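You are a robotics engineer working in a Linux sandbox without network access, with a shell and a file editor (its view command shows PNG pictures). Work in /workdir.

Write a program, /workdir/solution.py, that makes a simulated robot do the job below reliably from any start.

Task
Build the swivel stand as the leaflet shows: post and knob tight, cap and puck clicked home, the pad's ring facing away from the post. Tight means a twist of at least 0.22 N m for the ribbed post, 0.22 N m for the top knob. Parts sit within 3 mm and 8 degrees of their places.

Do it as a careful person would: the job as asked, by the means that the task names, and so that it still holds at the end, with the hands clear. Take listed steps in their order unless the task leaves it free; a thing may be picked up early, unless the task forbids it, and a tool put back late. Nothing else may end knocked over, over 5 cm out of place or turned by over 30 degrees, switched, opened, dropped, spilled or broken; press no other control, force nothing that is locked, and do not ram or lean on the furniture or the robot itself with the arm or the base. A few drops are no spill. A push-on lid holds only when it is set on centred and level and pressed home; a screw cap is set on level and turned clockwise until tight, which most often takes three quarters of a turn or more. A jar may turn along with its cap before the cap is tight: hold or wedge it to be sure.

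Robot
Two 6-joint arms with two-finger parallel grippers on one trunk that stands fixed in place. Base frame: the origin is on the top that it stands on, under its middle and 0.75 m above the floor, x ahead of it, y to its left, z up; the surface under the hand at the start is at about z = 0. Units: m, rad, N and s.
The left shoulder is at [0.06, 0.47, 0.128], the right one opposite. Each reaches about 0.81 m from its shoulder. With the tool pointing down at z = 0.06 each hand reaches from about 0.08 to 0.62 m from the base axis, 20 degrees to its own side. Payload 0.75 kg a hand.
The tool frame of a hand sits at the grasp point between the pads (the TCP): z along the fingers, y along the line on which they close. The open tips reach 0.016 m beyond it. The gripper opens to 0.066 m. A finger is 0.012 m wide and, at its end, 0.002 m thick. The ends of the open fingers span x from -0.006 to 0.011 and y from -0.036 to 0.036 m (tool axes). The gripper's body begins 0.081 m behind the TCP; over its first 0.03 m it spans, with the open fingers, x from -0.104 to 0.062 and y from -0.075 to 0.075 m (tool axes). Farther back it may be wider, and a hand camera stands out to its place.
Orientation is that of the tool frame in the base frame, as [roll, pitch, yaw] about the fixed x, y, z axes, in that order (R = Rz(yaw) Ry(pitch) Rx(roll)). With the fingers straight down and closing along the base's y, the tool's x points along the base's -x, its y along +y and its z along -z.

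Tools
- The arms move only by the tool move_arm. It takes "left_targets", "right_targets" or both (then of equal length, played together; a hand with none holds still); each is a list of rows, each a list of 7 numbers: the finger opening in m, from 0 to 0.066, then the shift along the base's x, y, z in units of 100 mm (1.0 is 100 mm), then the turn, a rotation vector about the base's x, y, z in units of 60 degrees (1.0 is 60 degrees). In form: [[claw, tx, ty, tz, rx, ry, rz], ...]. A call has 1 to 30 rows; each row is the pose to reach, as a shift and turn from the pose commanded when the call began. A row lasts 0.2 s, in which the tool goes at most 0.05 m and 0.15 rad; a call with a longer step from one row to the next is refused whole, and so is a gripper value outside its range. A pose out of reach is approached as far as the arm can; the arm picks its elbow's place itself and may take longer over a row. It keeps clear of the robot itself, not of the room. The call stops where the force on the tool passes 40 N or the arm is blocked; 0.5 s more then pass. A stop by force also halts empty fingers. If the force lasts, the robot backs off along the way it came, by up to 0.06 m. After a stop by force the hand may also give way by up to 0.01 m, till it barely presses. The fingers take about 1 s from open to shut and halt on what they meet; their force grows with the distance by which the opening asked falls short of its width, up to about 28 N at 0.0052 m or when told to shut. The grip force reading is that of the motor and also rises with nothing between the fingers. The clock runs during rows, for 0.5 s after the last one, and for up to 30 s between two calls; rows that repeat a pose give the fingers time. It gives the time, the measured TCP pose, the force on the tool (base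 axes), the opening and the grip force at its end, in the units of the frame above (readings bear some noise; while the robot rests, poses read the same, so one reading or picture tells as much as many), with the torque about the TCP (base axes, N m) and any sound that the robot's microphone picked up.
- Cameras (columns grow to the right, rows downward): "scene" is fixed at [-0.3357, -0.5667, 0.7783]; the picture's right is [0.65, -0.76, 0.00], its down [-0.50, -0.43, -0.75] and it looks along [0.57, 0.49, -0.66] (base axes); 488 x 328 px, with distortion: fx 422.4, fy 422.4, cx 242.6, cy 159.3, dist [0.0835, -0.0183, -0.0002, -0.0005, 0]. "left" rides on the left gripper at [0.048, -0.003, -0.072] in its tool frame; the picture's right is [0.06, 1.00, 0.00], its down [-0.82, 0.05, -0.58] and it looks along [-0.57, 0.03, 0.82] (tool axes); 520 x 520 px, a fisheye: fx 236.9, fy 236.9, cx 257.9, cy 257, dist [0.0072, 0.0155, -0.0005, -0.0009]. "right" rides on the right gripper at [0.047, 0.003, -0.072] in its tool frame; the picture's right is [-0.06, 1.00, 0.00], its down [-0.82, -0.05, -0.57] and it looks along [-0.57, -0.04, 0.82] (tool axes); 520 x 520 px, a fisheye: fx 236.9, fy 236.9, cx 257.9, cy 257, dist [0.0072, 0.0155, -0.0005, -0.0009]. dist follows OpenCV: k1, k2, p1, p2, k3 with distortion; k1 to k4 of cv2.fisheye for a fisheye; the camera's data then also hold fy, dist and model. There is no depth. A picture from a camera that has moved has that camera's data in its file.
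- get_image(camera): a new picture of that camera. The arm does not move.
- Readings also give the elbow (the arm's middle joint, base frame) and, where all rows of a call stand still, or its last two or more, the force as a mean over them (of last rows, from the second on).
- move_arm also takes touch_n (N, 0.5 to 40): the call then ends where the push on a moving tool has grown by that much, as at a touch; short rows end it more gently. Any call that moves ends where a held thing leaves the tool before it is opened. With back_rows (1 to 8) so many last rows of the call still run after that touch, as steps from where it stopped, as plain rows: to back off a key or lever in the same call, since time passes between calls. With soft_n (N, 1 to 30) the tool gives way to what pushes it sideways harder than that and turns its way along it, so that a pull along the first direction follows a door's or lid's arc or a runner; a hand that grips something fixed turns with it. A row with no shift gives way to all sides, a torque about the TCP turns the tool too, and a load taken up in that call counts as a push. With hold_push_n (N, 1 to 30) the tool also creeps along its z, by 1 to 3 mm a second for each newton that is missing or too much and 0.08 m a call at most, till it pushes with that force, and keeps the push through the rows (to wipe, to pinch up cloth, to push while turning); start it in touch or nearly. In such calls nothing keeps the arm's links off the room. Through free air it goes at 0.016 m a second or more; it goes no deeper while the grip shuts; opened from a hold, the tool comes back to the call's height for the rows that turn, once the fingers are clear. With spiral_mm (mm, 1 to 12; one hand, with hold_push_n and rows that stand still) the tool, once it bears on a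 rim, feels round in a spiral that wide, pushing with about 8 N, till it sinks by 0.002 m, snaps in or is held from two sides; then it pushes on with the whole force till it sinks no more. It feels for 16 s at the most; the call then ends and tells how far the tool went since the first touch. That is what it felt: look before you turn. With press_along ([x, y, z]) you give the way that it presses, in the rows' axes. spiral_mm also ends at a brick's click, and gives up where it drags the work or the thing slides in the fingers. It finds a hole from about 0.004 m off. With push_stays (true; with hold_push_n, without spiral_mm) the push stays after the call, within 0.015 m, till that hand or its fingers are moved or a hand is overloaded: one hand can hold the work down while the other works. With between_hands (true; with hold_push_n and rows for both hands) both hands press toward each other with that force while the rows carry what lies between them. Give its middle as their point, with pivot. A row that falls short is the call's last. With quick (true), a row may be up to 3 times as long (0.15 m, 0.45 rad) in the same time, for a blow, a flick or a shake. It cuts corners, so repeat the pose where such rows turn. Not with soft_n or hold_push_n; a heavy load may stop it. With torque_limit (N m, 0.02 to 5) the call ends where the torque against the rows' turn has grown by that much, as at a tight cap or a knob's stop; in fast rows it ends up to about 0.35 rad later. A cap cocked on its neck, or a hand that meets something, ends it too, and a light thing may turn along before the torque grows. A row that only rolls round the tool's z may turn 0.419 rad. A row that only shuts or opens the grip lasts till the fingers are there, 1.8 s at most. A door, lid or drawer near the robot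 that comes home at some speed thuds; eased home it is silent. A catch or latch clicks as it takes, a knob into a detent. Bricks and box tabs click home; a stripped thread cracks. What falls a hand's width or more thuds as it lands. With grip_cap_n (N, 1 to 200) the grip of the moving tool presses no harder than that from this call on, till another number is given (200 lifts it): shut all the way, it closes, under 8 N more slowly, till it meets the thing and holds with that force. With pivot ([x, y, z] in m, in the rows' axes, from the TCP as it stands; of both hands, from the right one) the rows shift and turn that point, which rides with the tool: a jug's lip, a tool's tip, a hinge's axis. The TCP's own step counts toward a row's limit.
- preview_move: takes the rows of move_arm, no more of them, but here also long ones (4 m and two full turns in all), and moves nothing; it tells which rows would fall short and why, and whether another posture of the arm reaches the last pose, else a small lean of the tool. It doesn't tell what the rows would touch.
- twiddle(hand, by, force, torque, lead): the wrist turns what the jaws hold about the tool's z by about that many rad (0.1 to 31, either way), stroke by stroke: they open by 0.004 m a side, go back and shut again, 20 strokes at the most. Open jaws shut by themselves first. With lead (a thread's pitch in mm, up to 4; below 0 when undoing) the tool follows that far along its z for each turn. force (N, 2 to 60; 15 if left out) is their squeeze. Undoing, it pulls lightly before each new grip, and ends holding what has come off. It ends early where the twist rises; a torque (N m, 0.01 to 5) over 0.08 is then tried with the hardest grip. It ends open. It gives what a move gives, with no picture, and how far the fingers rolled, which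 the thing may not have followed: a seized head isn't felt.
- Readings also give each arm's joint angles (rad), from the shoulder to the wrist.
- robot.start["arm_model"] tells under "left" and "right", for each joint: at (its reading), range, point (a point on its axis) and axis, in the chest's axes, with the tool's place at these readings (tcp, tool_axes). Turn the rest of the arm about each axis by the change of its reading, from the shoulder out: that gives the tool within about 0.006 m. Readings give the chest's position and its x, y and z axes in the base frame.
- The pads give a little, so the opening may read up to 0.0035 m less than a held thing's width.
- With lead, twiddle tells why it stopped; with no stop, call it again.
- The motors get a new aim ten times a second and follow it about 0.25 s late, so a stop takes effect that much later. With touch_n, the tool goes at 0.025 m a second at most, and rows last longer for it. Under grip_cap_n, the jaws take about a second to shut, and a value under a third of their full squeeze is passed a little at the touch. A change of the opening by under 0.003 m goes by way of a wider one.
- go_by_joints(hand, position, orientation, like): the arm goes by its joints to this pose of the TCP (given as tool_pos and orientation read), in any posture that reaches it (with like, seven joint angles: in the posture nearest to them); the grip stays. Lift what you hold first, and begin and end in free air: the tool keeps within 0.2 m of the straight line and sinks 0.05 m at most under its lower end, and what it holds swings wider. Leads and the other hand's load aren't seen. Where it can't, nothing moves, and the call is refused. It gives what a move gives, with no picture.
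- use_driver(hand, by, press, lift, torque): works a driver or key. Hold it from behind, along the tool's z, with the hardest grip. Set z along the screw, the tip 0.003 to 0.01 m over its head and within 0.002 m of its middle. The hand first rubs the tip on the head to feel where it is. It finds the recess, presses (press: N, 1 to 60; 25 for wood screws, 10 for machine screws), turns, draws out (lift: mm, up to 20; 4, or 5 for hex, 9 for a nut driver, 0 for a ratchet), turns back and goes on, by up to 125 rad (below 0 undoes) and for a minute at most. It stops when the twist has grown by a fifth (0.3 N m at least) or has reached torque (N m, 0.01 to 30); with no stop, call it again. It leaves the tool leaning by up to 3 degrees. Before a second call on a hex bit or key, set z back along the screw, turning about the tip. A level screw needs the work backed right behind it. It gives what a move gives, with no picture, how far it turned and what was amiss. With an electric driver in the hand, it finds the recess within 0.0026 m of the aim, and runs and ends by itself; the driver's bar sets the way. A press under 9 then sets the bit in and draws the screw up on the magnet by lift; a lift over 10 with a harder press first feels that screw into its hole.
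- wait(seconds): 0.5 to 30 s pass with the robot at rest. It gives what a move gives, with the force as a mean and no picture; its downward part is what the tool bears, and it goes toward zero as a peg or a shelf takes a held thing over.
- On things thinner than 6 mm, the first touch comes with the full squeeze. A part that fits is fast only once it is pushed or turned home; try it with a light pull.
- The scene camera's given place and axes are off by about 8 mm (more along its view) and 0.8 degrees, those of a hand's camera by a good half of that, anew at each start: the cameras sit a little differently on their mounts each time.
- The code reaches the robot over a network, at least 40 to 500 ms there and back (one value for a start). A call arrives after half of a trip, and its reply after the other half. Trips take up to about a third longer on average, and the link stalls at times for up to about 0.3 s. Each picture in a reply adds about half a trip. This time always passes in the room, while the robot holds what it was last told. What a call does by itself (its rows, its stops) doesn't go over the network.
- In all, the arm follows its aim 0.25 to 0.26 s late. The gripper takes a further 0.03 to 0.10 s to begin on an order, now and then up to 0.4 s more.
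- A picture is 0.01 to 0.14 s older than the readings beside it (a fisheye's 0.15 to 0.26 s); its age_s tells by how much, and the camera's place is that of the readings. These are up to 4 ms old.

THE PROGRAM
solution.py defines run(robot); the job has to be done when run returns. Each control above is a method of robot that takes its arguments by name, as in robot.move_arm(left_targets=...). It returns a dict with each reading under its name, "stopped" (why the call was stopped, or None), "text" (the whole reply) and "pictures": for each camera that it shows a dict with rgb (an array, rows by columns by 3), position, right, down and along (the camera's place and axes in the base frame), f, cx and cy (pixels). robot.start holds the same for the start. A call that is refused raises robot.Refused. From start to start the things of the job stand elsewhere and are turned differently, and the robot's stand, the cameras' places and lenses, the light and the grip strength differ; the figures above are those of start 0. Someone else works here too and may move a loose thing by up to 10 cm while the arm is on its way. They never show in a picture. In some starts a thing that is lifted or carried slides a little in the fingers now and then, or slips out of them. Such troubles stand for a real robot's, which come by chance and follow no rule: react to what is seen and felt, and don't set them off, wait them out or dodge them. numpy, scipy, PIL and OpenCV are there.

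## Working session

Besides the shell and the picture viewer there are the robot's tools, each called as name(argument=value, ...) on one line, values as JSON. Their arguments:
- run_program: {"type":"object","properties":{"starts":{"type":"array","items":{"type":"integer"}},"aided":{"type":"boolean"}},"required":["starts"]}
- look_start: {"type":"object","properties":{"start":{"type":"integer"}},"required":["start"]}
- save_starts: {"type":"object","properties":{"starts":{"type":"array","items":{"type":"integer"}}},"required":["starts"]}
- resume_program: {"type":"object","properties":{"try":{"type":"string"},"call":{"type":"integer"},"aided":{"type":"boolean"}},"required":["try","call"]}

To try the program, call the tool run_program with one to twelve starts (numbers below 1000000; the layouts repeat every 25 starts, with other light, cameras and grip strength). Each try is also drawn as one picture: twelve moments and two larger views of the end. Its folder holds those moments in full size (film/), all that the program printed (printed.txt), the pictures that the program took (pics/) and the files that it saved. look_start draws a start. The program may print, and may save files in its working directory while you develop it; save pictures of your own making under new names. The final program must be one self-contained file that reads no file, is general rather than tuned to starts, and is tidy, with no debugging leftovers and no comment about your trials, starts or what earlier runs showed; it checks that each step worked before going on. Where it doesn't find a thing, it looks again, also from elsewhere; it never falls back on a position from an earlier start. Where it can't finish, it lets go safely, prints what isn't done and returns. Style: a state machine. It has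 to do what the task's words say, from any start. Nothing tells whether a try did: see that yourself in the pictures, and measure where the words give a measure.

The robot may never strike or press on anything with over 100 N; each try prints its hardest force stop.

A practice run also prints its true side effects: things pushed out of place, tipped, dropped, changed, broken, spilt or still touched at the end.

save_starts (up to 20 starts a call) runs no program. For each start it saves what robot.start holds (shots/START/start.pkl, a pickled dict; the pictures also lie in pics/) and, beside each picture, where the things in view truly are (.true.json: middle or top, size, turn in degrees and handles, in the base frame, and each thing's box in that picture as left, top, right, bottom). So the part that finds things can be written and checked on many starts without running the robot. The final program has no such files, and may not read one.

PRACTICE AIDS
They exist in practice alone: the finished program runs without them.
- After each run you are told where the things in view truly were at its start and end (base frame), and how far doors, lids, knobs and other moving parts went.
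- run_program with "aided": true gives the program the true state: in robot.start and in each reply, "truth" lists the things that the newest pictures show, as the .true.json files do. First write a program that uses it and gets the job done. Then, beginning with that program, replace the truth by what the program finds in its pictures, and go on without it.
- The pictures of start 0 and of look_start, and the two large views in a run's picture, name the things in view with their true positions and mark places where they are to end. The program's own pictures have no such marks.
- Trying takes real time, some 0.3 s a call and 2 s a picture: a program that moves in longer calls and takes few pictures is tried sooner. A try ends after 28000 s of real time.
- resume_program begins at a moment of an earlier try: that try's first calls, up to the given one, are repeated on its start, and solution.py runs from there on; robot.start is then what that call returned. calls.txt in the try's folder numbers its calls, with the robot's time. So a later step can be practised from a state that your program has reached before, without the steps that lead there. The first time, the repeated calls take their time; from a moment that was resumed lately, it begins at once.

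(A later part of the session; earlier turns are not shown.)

View /workdir/runs/038_start189/film.png

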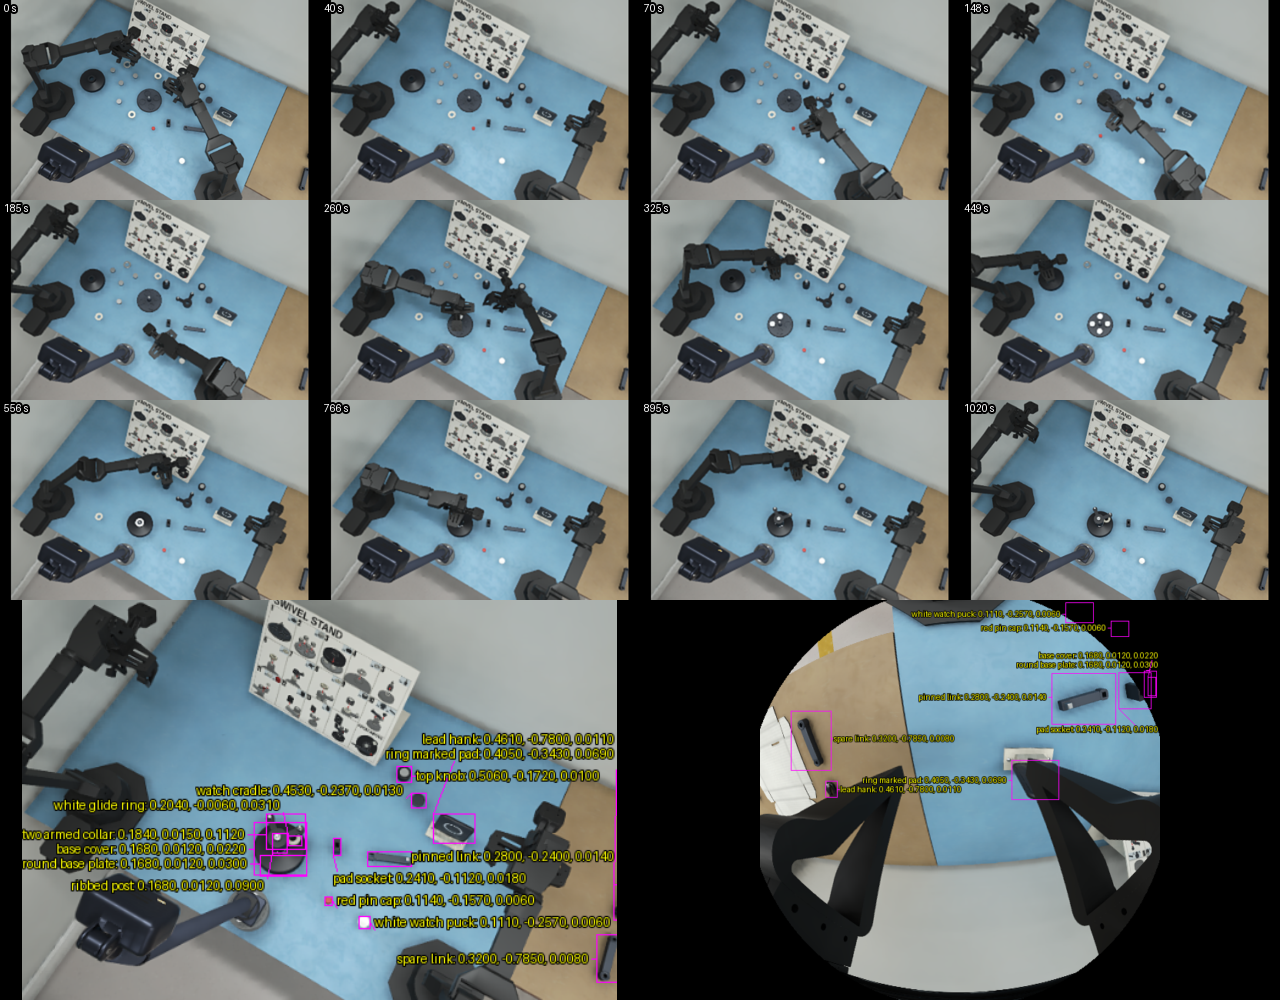

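```bash
cd /workdir; cat src/b_shapes.py; grep -n "left the tool" runs/038_start189/calls.txt | cut -c1-200; ls runs/038_start189/pics/*.png | tail -n 26 | xargs -n1 basename | tr '\n' ' '; cat tmp/pics.py
```

```text
# ---------------------------------------------------------------- shapes of the parts

TABLE, DARK, DARK_SIDE, WHITE, WHITE_SIDE, STEEL, STEEL_SIDE, RED, RED_SIDE, CREAM, CREAM_SIDE = range(11)
# Colours relative to that of the table top.
COLOURS = np.array([[0.85, 0.85, 0.85], [0.45, 0.32, 0.27], [0.15, 0.13, 0.12], [1.9, 1.35, 1.1],
                    [1.0, 0.75, 0.6], [1.25, 0.89, 0.74], [0.7, 0.65, 0.62], [1.4, 0.25, 0.2],
                    [0.7, 0.15, 0.13], [1.6, 1.1, 0.85], [1.2, 0.85, 0.7]])
OCTAGON = np.array([[1, 0], [0, 1], [0.70711, 0.70711], [0.70711, -0.70711]])


@dataclass(eq=False)
class Solid:
    """A rounded rectangle (a circle if half equals corner) drawn out along z, maybe with a hole."""
    half: np.ndarray
    corner: float
    low: float
    high: float
    paint: int
    frame: np.ndarray
    hole: "Solid" = None
    outlines: str = "top foot sides"

    def moved(self, T):
        return replace(self, frame=T @ self.frame, hole=self.hole and self.hole.moved(T))

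    def span(self, origin, rays):
        """Where rays (own frame) enter and leave, and whether they enter by an end face."""
        rays = np.where(abs(rays) < 1e-9, 1e-9, rays)
        a, b = (self.low - origin[2]) / rays[:, 2], (self.high - origin[2]) / rays[:, 2]
        if self.half.max() <= self.corner:
            square = rays[:, 0] ** 2 + rays[:, 1] ** 2
            middle = -(rays[:, :2] @ origin[:2]) / square
            under = middle ** 2 - (origin[:2] @ origin[:2] - self.corner ** 2) / square
            chord = np.sign(under) * np.sqrt(abs(under))
            near, far = middle - chord, middle + chord
        else:
            reach = abs(OCTAGON) @ (self.half - self.corner) + self.corner
            speed = rays[:, :2] @ OCTAGON.T + 1e-12
            middle, chord = -(OCTAGON @ origin[:2]) / speed, reach / abs(speed)
            near, far = (middle - chord).max(1), (middle + chord).min(1)
        ends = np.minimum(a, b)
        return np.maximum(near, ends), np.minimum(far, np.maximum(a, b)), ends > near

    def cast(self, origin, rays):
        """Depth (inf for a miss) and paint of the first surface that each ray meets."""
        near, far, on_end = self.span(origin, rays)
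        if self.hole:
            enter, leave, _ = self.hole.span(origin, rays)
            inside = (enter <= near + 1e-7) & (leave > near)
            on_floor = origin[2] + leave * rays[:, 2] < self.hole.low + 1e-6
            near, on_end = np.where(inside, leave + 1e-7, near), np.where(inside, on_floor, on_end)
        return np.where((near < far) & (near > 0), near, np.inf), np.where(on_end, self.paint, self.paint + 1)

    def distance(self, points):
        """Distance of points (own frame) from the surface, below zero inside."""
        d = abs(points[:, :2]) - (self.half - self.corner)
        side = norm(np.maximum(d, 0)) + np.minimum(d.max(1), 0) - self.corner
        end = np.maximum(self.low - points[:, 2], points[:, 2] - self.high)
        return np.hypot(np.maximum(side, 0), np.maximum(end, 0)) + np.minimum(np.maximum(side, end), 0)

    def rim(self, step):
        """Points round the outline as (corner x, corner y, angle of the normal)."""
        if self.half.max() <= self.corner:
            count = int(np.clip(2 * np.pi * self.corner / step, 12, 110))
            return np.c_[np.zeros((count, 2)), np.arange(count) * 2 * np.pi / count]
        rows = []
        for k, (x, y) in enumerate(((1, 0), (0, 1), (-1, 0), (0, -1))):
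            count = int(np.clip(2 * self.half[1 - k % 2] / step, 3, 30))
            rows += [(x or t, y or t, k * np.pi / 2) for t in (2 * np.arange(count) + 1) / count - 1]
        return np.array(rows)

    def marks(self, eye, step):
        """Points on the outlines seen from eye, as rim() plus (share of the height, is upright)."""
        rim, rows = self.rim(step), [np.zeros((0, 5))]
        for name, level in (("foot", 0.0), ("top", 1.0)):
            if name in self.outlines:
                rows.append(np.c_[rim, np.full(len(rim), level), np.zeros(len(rim))])
        if "sides" in self.outlines:
            signs = np.array([[1, 1], [-1, 1], [-1, -1], [1, -1]])
            towards = signs * (self.half - self.corner) - eye[:2]
            ahead = np.arctan2(-eye[1], -eye[0])
            bearing = wrap(np.arctan2(towards[:, 1], towards[:, 0]) - ahead)
            spread = np.arcsin(np.minimum(1, self.corner / norm(towards)))
            count = int(np.clip((self.high - self.low) * norm(eye[:2]) / norm(eye) / step, 1, 16))
            for side in (1, -1):
                k = np.argmax(side * bearing + spread)
                angle = ahead + bearing[k] + side * (spread[k] + np.pi / 2)
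                rows.append(np.array([(*signs[k], angle, (i + 0.5) / count, 1) for i in range(count)]))
        return np.vstack(rows)

    def points(self, marks):
        """Places and tangents of marks in the part's frame."""
        c, s = np.cos(marks[:, 2]), np.sin(marks[:, 2])
        places = np.c_[marks[:, :2] * (self.half - self.corner) + self.corner * np.c_[c, s],
                       self.low + marks[:, 3] * (self.high - self.low)]
        tangents = np.where(marks[:, 4:] > 0, UP, np.c_[-s, c, 0 * c])
        return apply(self.frame, places), tangents @ self.frame[:3, :3].T


def box(half, corner, low, high, paint, at=(0, 0), yaw=0, hole=None, outlines="top foot sides", frame=None):
    """A solid from sizes in mm and degrees; hole is (half, corner, floor)."""
    frame = pose((at[0] * MM, at[1] * MM, 0), rz(yaw * DEG)) if frame is None else frame
    if hole:
        hole = box(*hole, high, paint, frame=frame, outlines="top foot" if hole[2] <= 0 else "top")
    return Solid(np.array(half) * MM, corner * MM, low * MM, high * MM, paint, frame, hole, outlines)


def disc(radius, low, high, paint, bore=None, floor=None, **more):
    hole = bore and ((bore, bore), bore, low if floor is None else floor)
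    return box((radius, radius), radius, low, high, paint, hole=hole, **more)


def corners(solids):
    return np.vstack([apply(s.frame, list(itertools.product(*np.c_[-s.half, s.half], (s.low, s.high))))
                      for s in solids])


def on_table(solids, R):
    """The pose in which a thing, turned by R, rests on the table with its middle over the origin."""
    boxes = corners(solids).reshape(-1, 8, 3) @ R.T
    middle = np.average(boxes.mean(1), axis=0, weights=[s.half.prod() * (s.high - s.low) for s in solids])
    return pose(-np.r_[middle[:2], min(0, boxes[..., 2].min())], R)


def place_of(solids, T):
    """The point of the table under the middle of a thing at the pose T."""
    return (T - on_table(solids, T[:3, :3]))[:3, 3] * [1, 1, 0]


POCKETS = [38.2 * rz(a * DEG)[:2, 0] for a in (45, 135, 225, 315)]
ROUND_PIN, SQUARE_PIN, LINK_PIN = np.array([36.0, 42.0]), np.array([44.3, -36.0]), np.array([-89.3, 0.0])
SHAPES = {
    "plate": [disc(65.9, 0, 4.2, DARK), disc(61.5, 4.2, 7.6, DARK, outlines="top"),
              disc(10.7, 7.6, 44.8, DARK), disc(3.2, 44.8, 59.4, STEEL)]
             + [disc(16.3, 7.6, 10.8, DARK, bore=15.1, at=at, outlines="top") for at in POCKETS],
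    "slug": [disc(13.65, 0.2, 13, STEEL)],
    "cover": [disc(65.4, 0, 19.6, DARK), disc(20.0, 24, 33.8, DARK, bore=11.5, outlines="top")],
    "trim": [disc(21.0, 0.5, 7.2, STEEL, bore=11.4)],
    "post": [disc(19.4, 0, 39.5, DARK), disc(8.8, 39.5, 71.6, STEEL), disc(3.3, 71.6, 85.4, STEEL)],
    "glide": [disc(19.5, 0.2, 7.25, WHITE, bore=9.35)],
    "collar": [disc(23.8, 0, 17.25, DARK, bore=9.35), disc(4.0, 9.1, 21.8, STEEL, at=ROUND_PIN),
               box((4.9, 4.9), 0.5, 9.1, 24, STEEL, at=SQUARE_PIN), disc(2.7, 24, 32.5, STEEL, at=SQUARE_PIN)]
              + [disc(10.9, 0, 9.1, DARK, at=at) for at in (ROUND_PIN, SQUARE_PIN)]
              + [box((17, 7.9), 0, 0, 9.1, DARK, at=0.65 * at, yaw=np.arctan2(at[1], at[0]) / DEG)
                 for at in (ROUND_PIN, SQUARE_PIN)],
    "knob": [disc(19.0, 0, 17.3, DARK), disc(12.15, 17, 19.75, STEEL, outlines="top")],
    "cradle": [disc(17.85, 16.9, 25.2, DARK, bore=14.0, floor=21.5), disc(10.5, 0, 16.9, DARK)],
    "link": [box((10.7, 10.6), 7.8, 0, 15.3, DARK, hole=((5.15, 5.15), 0, 0)),
             box((44.5, 8.65), 1, 0.4, 15.1, DARK, at=(-54.8, 0)),
             box((4.5, 4.4), 0.5, 15.1, 26, STEEL, at=LINK_PIN)],
    "puck": [disc(13.9, 0, 11.3, WHITE)],
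    "cap": [disc(8.8, 0, 10.1, RED)],
    "socket": [box((15.9, 9.95), 3.3, 0, 35.75, DARK, hole=((6.85, 4.9), 0, 14))],
    "pad": [box((42.2, 50.4), 9.5, -3.75, 3.75, DARK, frame=pose((0, 0, 0.0722), rx(np.pi / 2))),
            disc(23.3, 3.7, 3.9, WHITE, bore=19.4, frame=pose((0, 0, 0.076), rx(np.pi / 2)), outlines="top"),
            box((4.9, 3.1), 0, 10, 22, DARK), box((3.3, 1.2), 0, 0.4, 10, DARK)],
    "holder": [box((49.5, 21.5), 0, 0, 3, CREAM), box((32, 8.5), 0, 3, 27, CREAM, outlines="")],
    "leaflet": [box((94, 210), 0, 0, 3, CREAM),
                box((2, 210), 0, 0, 303, CREAM, frame=pose((-0.09, 0, 0), ry(28.5 * DEG)), outlines="")],
}
# How a dropped part may come to lie: tilted about y after a turn about z, in degrees.
TOPPLED = {"slug": [(90, 0)], "puck": [(90, 0)], "post": [(90, 0)], "cap": [(90, 0)], "socket": [(90, 0), (90, 90)],
           "knob": [(88, 0), (180, 0)], "cradle": [(66, 0), (180, 0)]}
# Parts whose ends have the same outline; only the underside has a hole that is wider than this (mm, along y).
HOLE_WIDTHS = {"cap": 3.2, "socket": 8.2}
541_right.png 542_left.png 549_right.png 550_left.png 555_right.png 556_left.png 559_left.png 569_left.png 575_left.png 576_right.png 579_left.png 582_right.png 584_right.png 587_left.png 589_left.png 592_right.png 596_left.png 599_right.png 602_left.png 605_right.png 608_left.png 611_right.png 614_left.png 618_right.png 621_left.png 624_right.png import sys,glob,cv2,numpy as np,os
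d,a,b=sys.argv[1],int(sys.argv[2]),int(sys.argv[3]); k=int((sys.argv+[1])[4])
F=sorted((int(os.path.basename(f).split('_')[0]),f) for f in glob.glob(f'runs/{d}/pics/*.png')); F=[x for x in F if a<=x[0]<=b][::k]; ims=[]
for n,f in F:
    im=cv2.resize((255*(cv2.imread(f)[440:40:-1,460:60:-1]/255.)**.7).astype(np.uint8),(240,240),interpolation=cv2.INTER_AREA); cv2.putText(im,os.path.basename(f)[:-7],(3,15),0,.5,(0,0,255)); ims.append(im)
while len(ims)%5: ims.append(0*im)
cv2.imwrite('tmp/a.png',np.vstack([np.hstack(ims[i:i+5]) for i in range(0,len(ims),5)]))
```

```bash
cd /workdir; python tmp/pics.py 038_start189 555 608; grep -n "" runs/038_start189/calls.txt | sed -n '500,545p' | cut -c1-110
```

```text
500:500 861.2 s move_arm
501:501 861.5 s get_image
502:502 861.8 s get_image
503:503 864.1 s move_arm
504:504 865.4 s move_arm
505:505 867.3 s move_arm
506:506 869.8 s move_arm
507:507 870.0 s get_image
508:508 870.4 s get_image
509:509 875.2 s move_arm
510:510 879.0 s move_arm
511:511 879.2 s get_image
512:512 881.2 s move_arm
513:513 883.5 s move_arm
514:514 885.1 s move_arm
515:515 887.5 s move_arm
516:516 889.6 s move_arm
517:517 891.8 s move_arm
518:518 893.3 s move_arm
519:519 895.4 s move_arm
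520:520 895.7 s get_image
521:521 900.0 s move_arm
522:522 900.9 s move_arm
523:523 902.3 s move_arm
524:524 904.5 s move_arm
525:525 905.5 s move_arm
526:526 905.7 s get_image
527:527 906.1 s get_image
528:528 907.6 s go_by_joints
529:529 910.0 s move_arm
530:530 910.2 s get_image
531:531 914.8 s move_arm
532:532 918.8 s move_arm
533:533 919.0 s get_image
534:534 922.4 s move_arm
535:535 922.6 s get_image
536:536 927.1 s move_arm
537:537 931.1 s move_arm
538:538 931.3 s get_image
539:539 934.7 s move_arm
540:540 934.9 s get_image
541:541 938.8 s move_arm
542:542 942.2 s move_arm
543:543 942.5 s get_image
544:544 946.5 s move_arm
545:545 949.7 s move_arm
```

View /workdir/tmp/a.png

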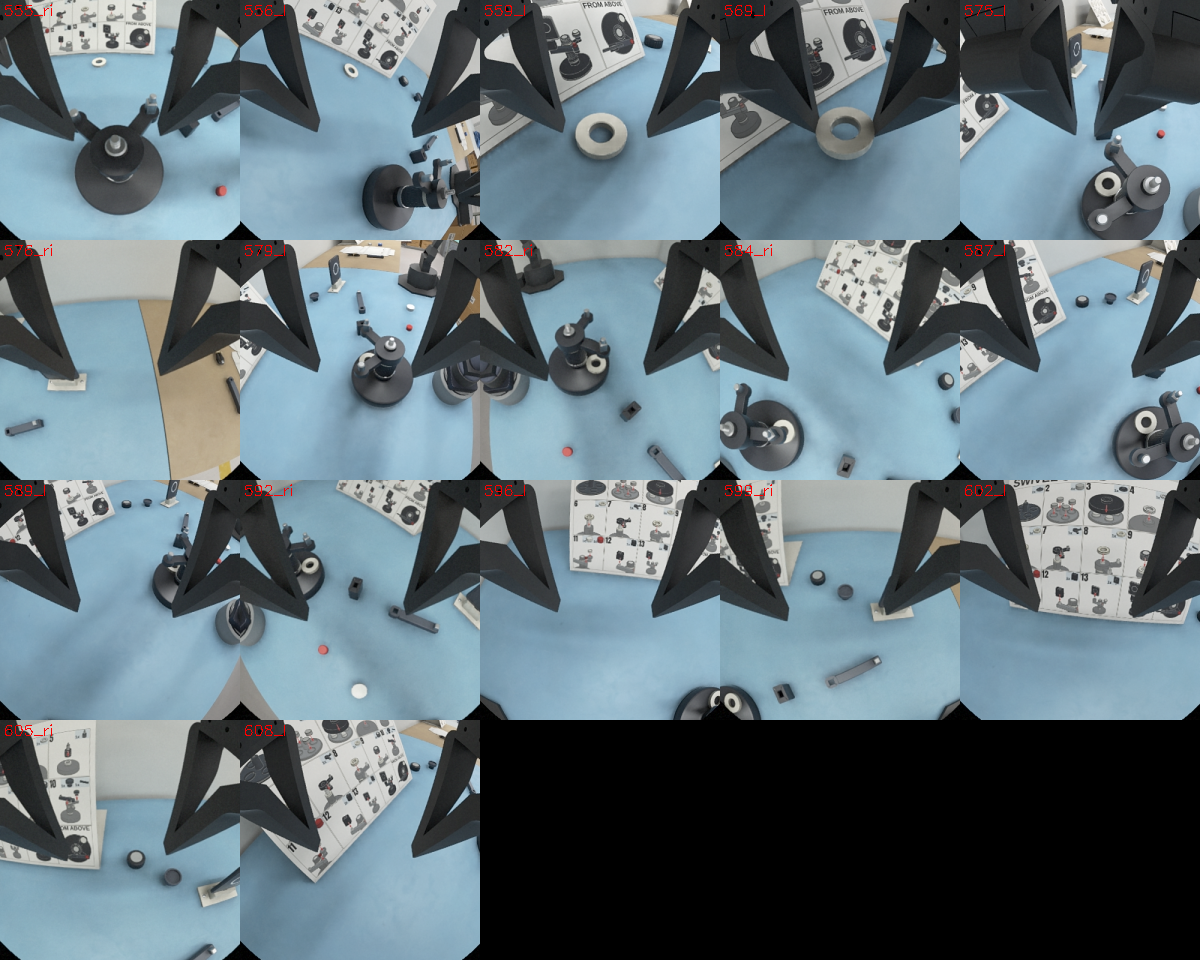

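save_starts(starts=[189,184,186,188])

```text
shots/189: start.pkl, pics/000_scene.true.json, pics/000_right.true.json, pics/000_left.true.json
shots/184: start.pkl, pics/000_scene.true.json, pics/000_right.true.json, pics/000_left.true.json
shots/186: start.pkl, pics/000_scene.true.json, pics/000_right.true.json, pics/000_left.true.json
shots/188: start.pkl, pics/000_scene.true.json, pics/000_right.true.json, pics/000_left.true.json
```

```bash
cd /workdir; export OPENBLAS_NUM_THREADS=1; sed -n 80,200p dev.py; cat build.py; ls tmp/*.py | tr '\n' ' '; grep -c "left the tool" runs/*/printed.txt | grep -v ":0" | tr '\n' ' '
```

```text
    global LOG
    if LOG is None: LOG=open('notes.txt','w') if '/runs/' in os.getcwd() else sys.stdout
    print(f'[{ROBOT[0].n if ROBOT else ""}]',*[round(float(x),3) if isinstance(x,float) else x for x in a],file=LOG,flush=True)
ROBOT=[]
def trace_photo(views,ag):
    if ROBOT and '/runs/' in os.getcwd():
        for i,(photo,edges) in enumerate(views.items()):
            with open('looks.pkl','ab') as f: pickle.dump((ROBOT[0].n-len(views)+1+i,photo.camera,[(b.kind,b.T,isinstance(b.parent,Arm),e.points.astype('f'),e.errors(photo.camera,b.T).astype('f'),ag.get(b)) for b,e in edges.items()]),f)
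def true_of(kind,near):
    T=[t for t in (ROBOT[0].truth or []) if NAMES.get(t['name'])==kind]
    if T:
        t=min(T,key=lambda t:norm(np.array(t['centre'])-near)); return t['centre'],t['foot_top_z'],t['yaw'],t['tilt']
    return (None,)*4
def checkpoint(obj,tag):
    if obj.overview: return
    pickle.dump(obj,open(f'ck_{ROBOT[0].n}.pkl','wb')); note('CHECKPOINT',tag)
def upgrade(J,d):
    if not hasattr(J,'sounds'): J.sounds=['snap']*sum(s.done and s.fixing=='clicks' for s in J.steps); J.overview=[]
    for a in J.arms:
        a.sounds=J.sounds
        if not hasattr(a,'lens'):
            a.lens=Lens(pickle.load(open(f'/workdir/runs/{d}/rec.pkl','rb'))[3]['pictures'][a.hand]); a.view=free_view(a.lens,a.mount,OPEN,(520,520))
def restore(robot,d,n):
    obj=pickle.load(open(f'/workdir/runs/{d}/ck_{n}.pkl','rb')); robot=Rec(robot,n); ROBOT[:]=[robot]
    for a in obj.arms: a.robot=robot
    upgrade(obj,d)
    return obj
def show_looks(d,ns,cols=3,n=520,crop=None,dots=True):
    R={k:r for k,name,kw,r in load_rec(d) if name=='get_image'}; L={}; f=open(d+'/looks.pkl','rb')
    while True:
        try: x=pickle.load(f); L[x[0]]=x
        except Exception: break
    ims=[]
    for k in ns:
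        k=max(j for j in R if j<=k); p=list(decoded(R[k])['pictures'].values())[0]; lens=Lens(p); cx,cy,h=crop or (260,260,260); s=n/2/h; M=np.array([[-s,0,n/2+s*cx],[0,-s,n/2+s*cy]])
        im=cv2.warpAffine((255*(p['rgb'][...,::-1]/255.)**.65).astype(np.uint8),M,(n,n),flags=cv2.INTER_CUBIC)
        if k in L and dots:
            for kind,T,held,pts,err,ag in L[k][2]:
                for (x,y),v in zip(lens.project(apply(inverse(L[k][1])@T,pts))*-s+M[:,2],err): cv2.circle(im,(int(x*16),int(y*16)),13,(0,255,0) if abs(v)<.6 else (0,255,255) if abs(v)<1.2 else (0,0,255),-1,cv2.LINE_AA,4)
        cv2.putText(im,str(k),(3,18),0,.6,(0,255,255),1); ims.append(im)
    sheet(ims,cols)

def truth_offset(body,other=None):
    def err(body):
        B=[b for b in truth_bodies(ROBOT[0].truth or []) if b.kind==body.kind]
        return (body.T-min(B,key=lambda b:norm(b.T[:3,3]-body.T[:3,3])).T)[:3,3] if B else np.nan*UP
    return 'err '+str(((err(body)-(err(other) if other else 0))*1e3).round(1))+f' tilt {tilt_of(body.T)/DEG:.1f}/{true_of(body.kind,body.T[:3,3])[3]}'
def resumed(robot,d,n):
    J=restore(robot,d,n)
    for old,new in zip(J.steps,leaflet_steps()):
        for k in ('seat','entries','turns','fixing','carrier','frail','sag'): setattr(old,k,getattr(new,k))
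    for b in J.world.bodies: b.solids=SHAPES[b.kind]
    return J
def joint_margin(hand,T):
    q=joints_for(hand,T); return min((q-JOINT_MIN).min(),(JOINT_MAX-q).min())
def standing(T): return pose(T[:3,3]*[1,1,0],rz(yaw_of(T)))
import glob,re,ast,sys
out=[]
for f in sorted(glob.glob('/workdir/src/*.py')):
    for line in open(f).read().split('\n')[:-1]:
        if line.endswith('# DEV'): continue
        if line.endswith('  # DEDENT'): line=line[4:-len('  # DEDENT')]
        out.append(line)
s='\n'.join(out)+'\n'; tree=ast.parse(s)
open(sys.argv[1] if len(sys.argv)>1 else '/workdir/solution.py','w').write(s)
words=re.findall(r'\w+',s)
names=[n.name for n in ast.walk(tree) if isinstance(n,(ast.FunctionDef,ast.ClassDef))]+[n.id for n in ast.walk(tree) if isinstance(n,ast.Name)]+[n.attr for n in ast.walk(tree) if isinstance(n,ast.Attribute) and isinstance(n.ctx,ast.Store)]
import builtins
print('lines',len(out),'long',sum(len(l)>120 for l in out),'used once',sorted({n for n in names if words.count(n)==1 and not hasattr(builtins,n)}))
for f in ast.walk(tree):
    if isinstance(f,ast.FunctionDef):
        N=[n for n in ast.walk(f) if isinstance(n,ast.Name)]
        un={n.id for n in N if isinstance(n.ctx,ast.Store)}|{a.arg for a in f.args.args}
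        un-={n.id for n in N if isinstance(n.ctx,ast.Load)}|{'_','self'}
        if un: print('unused in',f.name,un)
tmp/ag.py tmp/ba.py tmp/ba2.py tmp/built.py tmp/c.py tmp/c_vision_old.py tmp/coll.py tmp/dbg1.py tmp/dbg2.py tmp/disp.py tmp/ds.py tmp/e1.py tmp/e10.py tmp/e11.py tmp/e12.py tmp/e13.py tmp/e14.py tmp/e15.py tmp/e16.py tmp/e17.py tmp/e18.py tmp/e19.py tmp/e2.py tmp/e20.py tmp/e3.py tmp/e31.py tmp/e32.py tmp/e4.py tmp/e5.py tmp/e6.py tmp/e7.py tmp/e8.py tmp/e9.py tmp/ed.py tmp/endv.py tmp/ev.py tmp/f.py tmp/f1.py tmp/f2.py tmp/f3.py tmp/final_034.py tmp/final_036.py tmp/fing.py tmp/fit2.py tmp/h.py tmp/j.py tmp/jq.py tmp/k.py tmp/km.py tmp/lay.py tmp/lf.py tmp/lint.py tmp/m3.py tmp/m4.py tmp/m5.py tmp/mc.py tmp/mk.py tmp/mock.py tmp/mock2.py tmp/near.py tmp/o.py tmp/pics.py tmp/pk.py tmp/q.py tmp/r1.py tmp/rp.py tmp/rv.py tmp/s1.py tmp/s10.py tmp/s11.py tmp/s12.py tmp/s13.py tmp/s2.py tmp/s3.py tmp/s4.py tmp/s5.py tmp/s6.py tmp/s7.py tmp/s8.py tmp/s9.py tmp/see.py tmp/semi.py tmp/semi2.py tmp/seq.py tmp/sheet.py tmp/sl.py tmp/slide.py tmp/slugv.py tmp/sol_dev.py tmp/sol_drop.py tmp/t.py tmp/tab.py tmp/v.py tmp/w.py tmp/why.py tmp/x.py tmp/x2.py tmp/x3.py tmp/x4.py tmp/x5.py tmp/x6.py tmp/x7.py tmp/x8.py tmp/x9.py tmp/y1.py tmp/y2.py tmp/y3.py tmp/y4.py tmp/z1.py tmp/z2.py tmp/z3.py tmp/z4.py tmp/z5.py runs/034_start161/printed.txt:1 runs/034_start164/printed.txt:2 runs/038_start184/printed.txt:2 runs/038_start188/printed.txt:1 runs/038_start189/printed.txt:2 
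```

```bash
cd /workdir; cat src/d_arm.py; sed -n 120,167p src/b_shapes.py | tail -n 3; sed -n 1,110p src/c_vision.py
```

```text
# ---------------------------------------------------------------- arms

SLACK = np.array([4.0, 12.5, 6, 3, 3.5, 6]) * 1e-3
STIFFNESS = np.array([120.0, 210, 190, 25, 50, 20])
SHOULDER_ONLY = np.eye(6)[1]
TOUCH = 8.5
ROW_SHIFT, ROW_TURN, ROW_ROLL, MAX_ROWS = 0.046, 0.138, 0.38, 30


class Setback(Exception):
    """A step did not go as planned; the state machine looks again and tries anew."""


def camera_pose(picture):
    u, _, v = np.linalg.svd(np.stack([picture["right"], picture["down"], picture["along"]], 1))
    return pose(picture["position"], u @ v)


class Arm:
    """One arm: its readings, the errors between them and the truth, and the play that friction causes."""
    kind, parent, anchored, hover, load_width = "arm", None, False, 0.0, 0.0

    def __init__(self, robot, hand, sounds):
        self.robot, self.hand, self.sounds, self.slot = robot, hand, sounds, None
        self.offsets, self.drift, self.base = np.zeros(6), np.zeros(6), np.eye(4)
        self.read(robot.start)
        picture = robot.start["pictures"][hand]
        self.mount = find_mount(picture, inverse(forward(hand, self.q)) @ camera_pose(picture), self.width)
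        self.lens = Lens(picture)
        self.view = free_view(self.lens, self.mount, OPEN, picture["rgb"].shape[:2])
        self.aim, self.opening = self.q.copy(), OPEN
        self.bias, self.slack = np.zeros(6), SLACK.copy()

    # ---- from readings to the truth

    def true_pose(self, q):
        return self.base @ forward(self.hand, q + self.offsets + self.drift)

    def joints(self, T):
        """The joint readings at which the tool truly is at T."""
        return joints_for(self.hand, inverse(self.base) @ T) - self.offsets - self.drift

    def margin(self, T):
        """How far (rad) the tightest joint is from its limit; below zero T is out of reach."""
        q = self.joints(T)
        return min((q - JOINT_MIN).min(), (JOINT_MAX - q).min())

    def effect(self, q=None):
        _, axes, points = joint_axes(self.hand, (self.q if q is None else q) + self.offsets + self.drift)
        joints = adjoint(self.base) @ np.vstack([cross(points, axes).T, axes.T])
        return np.hstack([joints, joints, adjoint(self.base @ pose(SHOULDER[self.hand]))])

    def correct(self, step):
        shoulder = SHOULDER[self.hand]
        self.offsets, self.drift = self.offsets + step[:6], self.drift + step[6:12]
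        self.base = self.base @ pose(shoulder + step[12:15], turn(step[15:])) @ pose(-shoulder)
        self.T = self.true_pose(self.q)

    def listen(self, reply):
        self.sounds.extend(re.findall("snap|pop", str(reply.get("heard"))))

    def read(self, reply):
        R = Rotation.from_euler("xyz", reply[f"{self.hand}_orientation"]).as_matrix()
        self.reply, self.width = reply, reply[f"{self.hand}_grip_width"]
        self.listen(reply)
        self.q = joints_for(self.hand, pose(reply[f"{self.hand}_tool_pos"], R))
        self.T = self.true_pose(self.q)

    def photograph(self):
        reply = self.robot.get_image(camera=self.hand)
        self.listen(reply)
        return Photo(reply["pictures"][self.hand]["rgb"], self)

    # ---- moving

    def timed(self, aims, pace):
        """Rows of joint angles along a polyline of aims, eased at both ends."""
        aims = np.vstack([self.aim, aims])
        poses = [forward(self.hand, aim) for aim in aims]
        steps = np.array([twist_between(a, b) for a, b in zip(poses, poses[1:])])
        times = np.r_[0, np.cumsum(np.maximum(norm(steps[:, :3]) / ROW_SHIFT, norm(steps[:, 3:]) / ROW_TURN) + 1e-9)]
        speeds = np.ones(1)
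        while speeds.sum() * 0.2 * pace < times[-1]:
            ramp = np.arange(len(speeds) + 1)
            speeds = np.minimum(1 + 2 * np.minimum(ramp, ramp[::-1]), 5)
        marks = np.cumsum(speeds) / speeds.sum() * times[-1]
        return list(np.stack([np.interp(marks, times, column) for column in aims.T], 1))

    def play(self, rows):
        for first in range(0, len(rows), MAX_ROWS):
            start, part = forward(self.hand, self.aim), rows[first:first + MAX_ROWS]
            twists = np.array([twist_between(start, forward(self.hand, aim)) for aim in part])
            targets = np.c_[np.full(len(part), self.opening), twists[:, :3] * 10, twists[:, 3:] / (60 * DEG)]
            self.read(self.robot.move_arm(**{f"{self.hand}_targets": targets.tolist()}))
            self.aim = part[-1].copy()
            if self.reply["stopped"] or f"{self.hand} hand out of reach" in self.reply["text"]:
                self.aim, self.anchored = self.q + self.bias, False
                raise Setback(f"the {self.hand} arm {self.reply['stopped'] or 'fell short'}")

    def follow(self, path, pace=1.0, free=True):
        """Take the joints through the path, each led by its friction. In free air that lead is then learnt
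        from where they got to, and taken off again so that they don't creep."""
        start, place, aim, aims = self.q, self.q, self.aim, []
        heading = np.zeros(6)
        for q in path:
            moves = abs(q - place) > (1e-6 if q is path[-1] else 0.003)
            heading = np.where(moves, np.sign(q - place), heading)
            lead = self.bias + heading * self.slack
            if not aims:
                aims.append(np.where(moves, place + lead, aim))
            place, aim = np.where(moves, q, place), np.where(moves, q + lead, aim)
            aims.append(aim)
        self.play(self.timed(aims, pace) + ([aim, aim, aim - heading * self.slack] if free else [aim]))
        if free and self.reply[f"{self.hand}_force"][2] > TOUCH:
            raise Setback(f"the {self.hand} hand rests on something")
        if free:
            surprise, long_way = (place - self.q) * abs(heading), min(1.0, abs(self.q - start).max() / 0.3)
            self.bias += surprise * (0.4 + 0.6 * long_way)
            self.slack = np.clip(self.slack + heading * surprise * 0.4 * (1 - long_way), 0.3 * SLACK, 2.2 * SLACK)

    def line(self, q, T):
        """Joint angles along the way from the posture q to the pose T: straight but for the even turning of the
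        waist and the wrist."""
        goal, even = self.joints(T), np.array([1, 0, 0, 0, 0, 1])
        ends = [self.true_pose(end * (1 - even)) for end in (q, goal)]
        twist, way = twist_between(*ends), goal - q
        count = int(max(norm(twist[:3]) / 0.02, norm(twist[3:]) / 0.1, abs(way[0]) / 0.05, abs(way[5]) / 0.15)) + 1
        return [self.joints(nudged(ends[0], share * twist)) + even * (q + share * way)
                for share in np.arange(1, count + 1) / count]

    def go(self, *poses, pace=1.0, free=True):
        path = [self.q]
        for T in poses:
            path += self.line(path[-1], T)
        self.follow(path[1:], pace, free)

    def trim(self, q, T, point, level, exact=()):
        """The joint steps from q that bring a point of the tool to its place at T. Each joint that moves
        lands a little off, so as few as will do are moved."""
        now = self.true_pose(q)
        here = pose(apply(now, point), now[:3, :3])
        weights = 1 / np.array([0.2 * MM, 0.2 * MM, level, 0.008, 0.008, 0.008])
        J = weights[:, None] * (adjoint(pose(-here[:3, 3])) @ self.effect(q)[:, :6])
        error = weights * twist_between(here, pose(apply(T, point), T[:3, :3]))
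        loaded = np.clip((self.aim - self.q - self.bias) / self.slack, -1, 1)
        rough, choices = np.isin(range(6), exact, invert=True), []
        for used in itertools.product((0, 1), repeat=6):
            if any(used * rough):
                step = np.linalg.lstsq(J * used, error, rcond=1e-9)[0] * used
                scatter = used * rough * norm(J.T) * (0.5e-3 + 0.06 * self.slack * abs(np.sign(step) - loaded))
                choices.append((norm(J @ step - error) ** 2 + norm(scatter) ** 2, step))
        return min(choices, key=lambda choice: choice[0])[1]

    def is_at(self, q, T, point, within, level):
        now = self.true_pose(q)
        error = apply(now, point) - apply(T, point)
        return norm(error[:2]) < within and abs(error[2]) < level and norm(twist_between(now, T)[3:]) < 0.02

    def settle(self, T, point, within, level):
        for _ in range(6):
            if self.is_at(self.q, T, point, within, level):
                return
            self.follow([self.q + self.trim(self.q, T, point, level * 0.2 * MM / within)])

    def swung(self, q, point, height):
        """The posture in which the shoulder alone has brought a point of the tool to that height."""
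        for _ in range(3):
            place = apply(self.true_pose(q), point)
            q = q + SHOULDER_ONLY * (place[2] - height) / norm(place[:2] - SHOULDER[self.hand][:2])
        return q

    def approach(self, T, point, height):
        """Go straight to that height above T, on the arc along which the shoulder swings down to it."""
        self.go(self.true_pose(self.swung(self.joints(T), point, apply(T, point)[2] + height)), pace=0.4)

    def swing_down(self, point, height):
        """Lower by one joint, so that the way is the same however friction delays it."""
        self.follow([self.swung(self.q, point, height)], pace=0.15, free=False)

    def swing_on(self, point, height):
        """Carry on a swing down; as the joint is already led by its friction, the way is exact."""
        aim = self.aim + self.swung(self.q, point, height) - self.q
        self.play(self.timed([aim], 0.15) + [aim])

    def swing_to(self, point, height):
        for _ in range(3):
            if abs(apply(self.T, point)[2] - height) > 1.2 * MM:
                self.follow([self.swung(self.q, point, height)], pace=0.15)

    def swing_up(self, point, height):
        for _ in range(5):
            if apply(self.T, point)[2] < height:
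                self.follow([self.swung(self.q, point, height + 3 * MM)], pace=0.3)

    def line_up(self, T, point, within):
        """Trim the other joints until a swing of the shoulder will bring the point to its place at T."""
        level = apply(T, point)[2]
        for attempt in range(8):
            self.swing_up(point, level + 2 * MM)
            q = self.swung(self.q, point, level)
            if self.is_at(q, T, point, within * (1 + attempt / 6), MM):
                return
            step = self.trim(q, T, point, 0.2 * MM, exact=[1]) * (1 - SHOULDER_ONLY)
            sink = apply(self.T, point)[2] - apply(self.true_pose(self.q + step), point)[2]
            if abs(sink) > 8 * MM or abs(step).max() > 0.05:
                self.approach(T, point, 7 * MM)
            else:
                self.swing_up(point, level + MM + sink)
                self.follow([self.q + step])

    def press(self, force):
        """Push straight down on what the hand rests on, with about that force and no other load."""
        roll = self.aim[5]
        aim = self.q + self.bias - jacobian(self.hand, self.q + self.offsets)[2] * force / STIFFNESS
        self.play(self.timed([np.r_[aim[:5], roll if force else aim[5]]], 0.3))

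    def sink(self, depth):
        """Go down by that much, or until a touch."""
        rows = [[self.opening, 0, 0, -10 * way, 0, 0, 0] for way in np.linspace(0, depth, MAX_ROWS)]
        self.read(self.robot.move_arm(**{f"{self.hand}_targets": rows}, touch_n=TOUCH))
        self.aim = self.q + self.bias

    @property
    def roll(self):
        """The wrist's angle, clockwise from above."""
        return SIDE[self.hand] * self.aim[5]

    def roll_to(self, angle, pace=1.0):
        """Turn the wrist alone; gives the torque (N m) that then holds it back."""
        count = int(abs(angle - self.roll) / (ROW_ROLL * pace)) + 1
        self.play(np.linspace(self.aim, np.r_[self.aim[:5], SIDE[self.hand] * angle], count + 1)[1:])
        return self.reply[f"{self.hand}_torque"][2]

    def open_to(self, opening):
        self.opening = float(np.clip(opening, 0, OPEN))
        self.play([self.aim] * 2)

    def anchor(self):
        """Command the present pose outright, so that the aim is known exactly."""
        T = forward(self.hand, self.aim)
        self.read(self.robot.go_by_joints(hand=self.hand, position=T[:3, 3].tolist(),
                                          orientation=Rotation.from_matrix(T[:3, :3]).as_euler("xyz").tolist(),
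                                          like=np.insert(self.aim, 2, 0).tolist()))
        self.anchored = True
           "knob": [(88, 0), (180, 0)], "cradle": [(66, 0), (180, 0)]}
# Parts whose ends have the same outline; only the underside has a hole that is wider than this (mm, along y).
HOLE_WIDTHS = {"cap": 3.2, "socket": 8.2}


# ---------------------------------------------------------------- hand cameras

# Corners of a finger's outline in the tool frame, for the finger at +y with the gripper shut.
FINGER = np.array([[19.58, 27.51, -41.62], [8.69, 0.2, 16.09], [-1.31, -0.14, 15.26], [-30.49, 8.08, -63.94],
                   [-18.64, 7.22, -45.38], [-20.05, 8.39, -74.71]]) * MM
FINGER_EDGES = ((0, 1, 0.4, 0.95, 16), (1, 2, 0.15, 0.85, 6), (2, 3, 0.03, 0.85, 20), (4, 5, 0.5, 0.85, 6))
FINGER_COVER = np.array([[11.5, -1.5, 18], [-2, -1.7, 16], [-30, 6, -64], [-20, 6, -75], [20, 80, -75],
                         [33, 80, -38], [25, 19, -33]]) * MM
NO_MATCH = (0.45, None)  # A match is a score and a pose.


@dataclass(eq=False)
class Body:
    """A rigid thing: its solids, and its pose on its parent (the table, another body or an arm)."""
    kind: str
    solids: list
    local: np.ndarray
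    parent: object = None
    slot: slice = None
    missed: bool = False
    dropped: bool = False
    hunch: tuple = NO_MATCH

    def rests_on(self, other):
        """Whether it is the other body or is carried by it."""
        return self is other or isinstance(self.parent, Body) and self.parent.rests_on(other)

    @property
    def T(self):
        return self.parent.T @ self.local if self.parent else self.local

    @cached_property
    def corners(self):
        return corners(self.solids)

    def effect(self):
        return adjoint(self.T)

    def correct(self, step):
        self.local = self.local @ pose(step[:3], turn(step[3:]))


class Lens:
    """A fisheye lens."""

    def __init__(self, picture):
        self.f, self.centre = picture["f"], np.array([picture["cx"], picture["cy"]])
        self.angle = np.linspace(0, 2.0, 801)
        self.radius = self.f * self.angle * np.polyval([*picture["dist"][::-1], 1], self.angle ** 2)

    def project(self, points):
        off_axis = np.maximum(norm(points[..., :2]), 1e-12)
        radius = np.interp(np.arctan2(off_axis, points[..., 2]), self.angle, self.radius)
        return self.centre + points[..., :2] * (radius / off_axis)[..., None]

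    def rays(self, pixels):
        offset = pixels - self.centre
        angle = np.interp(norm(offset), self.radius, self.angle)[..., None]
        return np.concatenate([unit(offset) * np.sin(angle), np.cos(angle)], -1)


def sample(image, pixels, how=cv2.INTER_LINEAR):
    """The image's values at pixels of any array shape."""
    flat = pixels.reshape(-1, 2).astype(np.float32)
    grid = np.zeros((len(flat) // 256 + 1, 256, 2), np.float32)
    grid.reshape(-1, 2)[:len(flat)] = flat
    values = cv2.remap(image, grid, None, how).reshape(-1, *image.shape[2:])
    return values[:len(flat)].reshape(*pixels.shape[:-1], *image.shape[2:])


def finger_points(corners, opening, side):
    return (corners + [0, opening / 2, 0]) * [1, side, 1]


def find_mount(picture, given, opening):
    """The camera's true pose in the tool frame, from where the fingers' outlines lie in its picture."""
    lens, blue = Lens(picture), picture["rgb"][..., 2].astype(np.float32)
    points, tangents = [], []
    for side in (1, -1):
        corners = finger_points(FINGER, opening, side)
        for a, b, first, last, count in FINGER_EDGES:
            points += [corners[a] + t * (corners[b] - corners[a]) for t in np.linspace(first, last, count)]
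            tangents += [side * (corners[b] - corners[a])] * count
    points, tangents = np.array(points), np.array(tangents)

    def outline(twist, shift=0.0):
        return lens.project(apply(inverse(nudged(given, twist)), points + shift))

    twist, prior = np.zeros(6), np.diag(1 / np.repeat([4 * MM, 0.006], 3) ** 2)
    outward = unit(outline(twist, 1e-3 * tangents) - outline(twist))[:, ::-1] * [-1, 1]
    shifts = np.array(list(itertools.product(np.arange(-14, 15) * MM, repeat=3)))
    pixels, soft = outline(twist, -shifts[:, None]), cv2.GaussianBlur(np.minimum(blue, 120), (0, 0), 2)
    twist[:3] = shifts[(sample(soft, pixels + 3 * outward) - sample(soft, pixels - 3 * outward)).sum(1).argmax()]
    sharp = cv2.GaussianBlur(blue, (0, 0), 0.7)
    for reach in (10, 6, 3, 2):
        track = outline(twist)[:, None] + np.arange(-reach, reach + 0.01, 0.25)[:, None] * outward[:, None]
        slope = sample(sharp, track + 0.75 * outward[:, None]) - sample(sharp, track - 0.75 * outward[:, None])
        found = track[np.arange(len(track)), slope.argmax(1)]
        for _ in range(6):
            errors = ((outline(twist) - found) * outward).sum(1) / 0.4
            J = np.array([((outline(twist + d) - outline(twist)) * outward).sum(1) / 0.4e-6 for d in np.eye(6) * 1e-6])
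            weighted = J * (slope.max(1) > 20) / (1 + errors ** 2)
            twist = twist - np.linalg.solve(weighted @ J.T + prior, weighted @ errors + prior @ twist)
    return nudged(given, twist)


def free_view(lens, mount, opening, shape):
    """Which pixels of a hand's camera show the room and not the hand itself."""
```

```bash
cd /workdir; export OPENBLAS_NUM_THREADS=1; cat tmp/sol_dev.py; echo ------; cat tmp/sol_drop.py; echo -----; for d in runs/03[0-3]_start*; do echo -n "$d:$(ls $d/ck_*.pkl 2>/dev/null | wc -l) "; done; echo; grep -c "left the tool" runs/*/notes.txt | grep -v ":0" | sed 's/runs.//;s/.notes.txt//' | tr '\n' ' '; echo; grep "CHECKPOINT fit\|pick" runs/030_start145/notes.txt | cut -c1-40 | tr '\n' ';'; cat tmp/mock2.py
```

```text
import sys; sys.path.insert(0,'/workdir')
import dev
from dev import *
T0=time.time(); COUNT=[0]; plain=dev.note
class Enough(Exception): pass
def counted(*a):
    plain(*a); COUNT[0]+=a[0]=='SETBACK'
    if COUNT[0]>9 or time.time()-T0>100*60: raise Enough
dev.note=counted
def run(robot):
    robot=Rec(robot); ROBOT[:]=[robot]; J=Job(robot)
    try: J.work(J.survey)
    except Enough: print('enough',J.step and J.step.name)
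    print('next',J.step and J.step.name,'sounds',''.join(s[0] for s in J.sounds),'setbacks',COUNT[0],'min',round((time.time()-T0)/60))
------
import sys; sys.path.insert(0,'/workdir')
import dev
from dev import *
T0=time.time(); COUNT=[0]; plain=dev.note; ST=int(os.getcwd().split('start')[1]) if 'start' in os.getcwd() else 0; rng=np.random.default_rng(ST); LIMIT=80
class Enough(Exception): pass
def counted(*a):
    plain(*a); COUNT[0]+=a[0]=='SETBACK'
    if time.time()-T0>LIMIT*60: raise Enough
dev.note=counted
def let_slip(arm,why):
    arm.open_to(arm.width+9*MM); arm.opening=0.0 if False else arm.opening; arm.load_width=1
    raise Setback('EMULATED '+why)
class Drops(Job):
    "drops one part after another, and rights it"
    queue=(); tries=0
    def plan(s):
        s.site=np.array([.21,-.01,0]); s.steps[0].setbacks=0; W=s.world; s.tries+=1; checkpoint(s,'plan')
        if s.tries>12:
            note('GIVEN UP',[b.kind for b in W.bodies if b.missed or has_toppled(b.T)]); W.bodies=[b for b in W.bodies if not b.missed]
            for b in W.bodies: b.skip=has_toppled(b.T); b.dropped=False
        if W.missed(): return s.search
        if W.dropped(): return s.inspect
        if s.overview: return s.tell_ring
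        for b in W.bodies:
            if has_toppled(b.T) and not getattr(b,'skip',0):
                s.move=s.plan_righting(b) or s.plan_aside(b); note('RIGHTING',b.kind,bool(s.move))
                return s.take if s.move else s.plan
        s.tries=0; s.queue=s.queue or list(rng.permutation(list(TOPPLED))); b=s.part(s.queue.pop())
        if not b or getattr(b,'skip',0): return s.plan
        a=rng.choice([0,50,70,70])*DEG
        s.move=next(filter(None,(s.plan_move(b,[tipped(b.solids,T,-a) for T in pl]) for pl in s.free_places(b,s.arms,b.T))),None)
        return s.drop if s.move else s.plan
    def drop(s):
        s.take(); m=s.move; h=rng.uniform(.025,.1); goal=s.best_goal(m.arm,m.body,m.goals,HOVER)
        s.travel(m.arm,shifted(goal@inverse(m.body.local),h*UP)); let_slip(m.arm,f'{m.body.kind} h {h:.2f} tilt {tilt_of(goal)/DEG:.0f} at {goal[:2,3]*1e3}')
    def finish(s):
        s.tries=99; return s.plan
class Slips(Job):
    "the whole job, with parts let go on the way"
    when=None
    def lift(s,m):
        s.when=None; super().lift(m)
        if rng.uniform()<.3 and m.step: s.when=rng.choice(['carry','hover','entry','entry'] if m.body.kind!='pad' else ['entry'])
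    def travel(s,arm,goal,opening=None):
        if s.when=='carry' and s.held(arm):
            s.when=None; path=s.route(arm,goal,opening); arm.follow(path[:int(len(path)*rng.uniform(.2,.7))+1],pace=.6); let_slip(arm,'carry '+s.move.body.kind)
        super().travel(arm,goal,opening)
    def observe(s,m,slip,doubted=None):
        super().observe(m,slip,doubted)
        if s.when=='hover' or s.when=='entry' and slip==.5:
            w,s.when=s.when,None; let_slip(m.arm,f'{w} {m.body.kind}')
for c in (Drops,Slips): c.__module__='dev'; setattr(dev,c.__name__,c)
def run(robot):
    robot=Rec(robot); ROBOT[:]=[robot]; J=(Drops if ST%3==0 else Slips)(robot)
    try: J.work(J.survey)
    except Enough: print('enough',J.step and J.step.name)
    print('next',J.step and J.step.name,'sounds',''.join(s[0] for s in J.sounds),'setbacks',COUNT[0],'min',round((time.time()-T0)/60))
-----
runs/030_start145:39 runs/030_start146:40 runs/030_start147:42 runs/030_start148:41 runs/030_start149:40 runs/030_start150:51 runs/030_start151:42 runs/030_start152:42 runs/030_start153:36 runs/030_start154:40 runs/030_start155:40 runs/030_start157:39 
021_start1:10 021_start3:2 021_start6:4 022_start110:2 022_start114:2 023_start119:2 023_start120:6 029_start138:4 029_start141:2 029_start143:2 030_start147:2 030_start150:2 
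[44] pick plate left lean 0.108 width 0.;[60] pick slug left lean 0.166 width 0.0;[62] CHECKPOINT fit;[90] pick slug left lean 0.074 width 0.0;[92] CHECKPOINT fit;[125] pick slug right lean 9.616 width 0;[127] CHECKPOINT fit;[150] pick slug left lean 0.233 width 0.;[152] CHECKPOINT fit;[180] pick cover left lean 0.255 width 0;[182] CHECKPOINT fit;[215] pick trim left lean 0.289 width 0.;[217] CHECKPOINT fit;[251] pick post left lean 0.09 width 0.0;[253] CHECKPOINT fit;[374] pick glide right lean 0.479 width ;[376] CHECKPOINT fit;[409] pick collar right lean 0.671 width;[411] CHECKPOINT fit;[447] pick glide right lean 0.084 width ;[449] CHECKPOINT fit;[481] pick knob left lean 0.295 width 0.;[483] CHECKPOINT fit;[686] pick cradle right lean 10.206 widt;[688] CHECKPOINT fit;[716] pick link right lean 0.456 width 0;[718] CHECKPOINT fit;[755] pick puck right lean 10.234 width ;[757] CHECKPOINT fit;[789] pick cap right lean 0.167 width 0.;[791] CHECKPOINT fit;[812] CHECKPOINT fit;[826] pick cap right lean 0.178 width 0.;[828] CHECKPOINT fit;[855] pick socket right lean 9.753 width;[857] CHECKPOINT fit;[885] pick pad right lean 0.398 width 0.;[887] CHECKPOINT fit;import sys; sys.path.insert(0,'/workdir/tmp')
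from mock import *
def from_ck(path,chaos=0,state='plan'):
    J=pickle.load(open(path,'rb')); upgrade(J,path.split('/')[-2]); J.__class__=MJ; st=int(path.split('start')[1].split('/')[0]); R=Mock(st%25,chaos); ROBOT[:]=[R]; R.job=J; J.log=[]; J.clues=[]
    for old,new in zip(J.steps,leaflet_steps()):
        for k in ('seat','entries','turns','fixing','carrier','frail','sag'): setattr(old,k,getattr(new,k))
    for b in J.world.bodies: b.solids=SHAPES[b.kind]
    for a in J.arms: a.robot=R; R.T[a.hand]=forward(a.hand,a.q); R.q[a.hand]=a.q; a.aim=a.q.copy(); a.bias[:]=0; a.slack=SLACK.copy(); R.w[a.hand]=a.width
    for k in os.environ.get('TIP','').split():
        b=J.part(k); t,sp=TOPPLED[k][R.rng.integers(len(TOPPLED[k]))]; b.local=shifted(on_table(b.solids,rz(R.rng.uniform(0,7))@ry(t*DEG)@rz(sp*DEG)),b.T[:3,3]); J.log.append(f'{k}={t}')
    def note(*a):
        if a[0]=='SETBACK' and J.log[-1:]!=['!'+str(a[1])[:45]]: J.log.append('!'+str(a[1])[:45])
        assert len(J.log)<120,J.log
    dev.note=note; dev.print=lambda *a: J.log.append(' '.join(map(str,a)))
    t=time.time(); J.work(getattr(J,state)); J.log.append("UNDONE "+J.step.name if J.step else "ok")
    print(st,f'cpu {time.time()-t:.0f} sim {R.clock:.0f}',J.site[:2],' '.join(J.log),flush=True); return J
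def first_ck(d): return min(glob.glob(d+'/ck_*.pkl'),key=lambda f:int(f.split('ck_')[1][:-4]))
if __name__=='__main__':
    for p in sys.argv[1:]: from_ck(p if p.endswith('.pkl') else first_ck(p),int(os.environ.get('CHAOS',0)))
```

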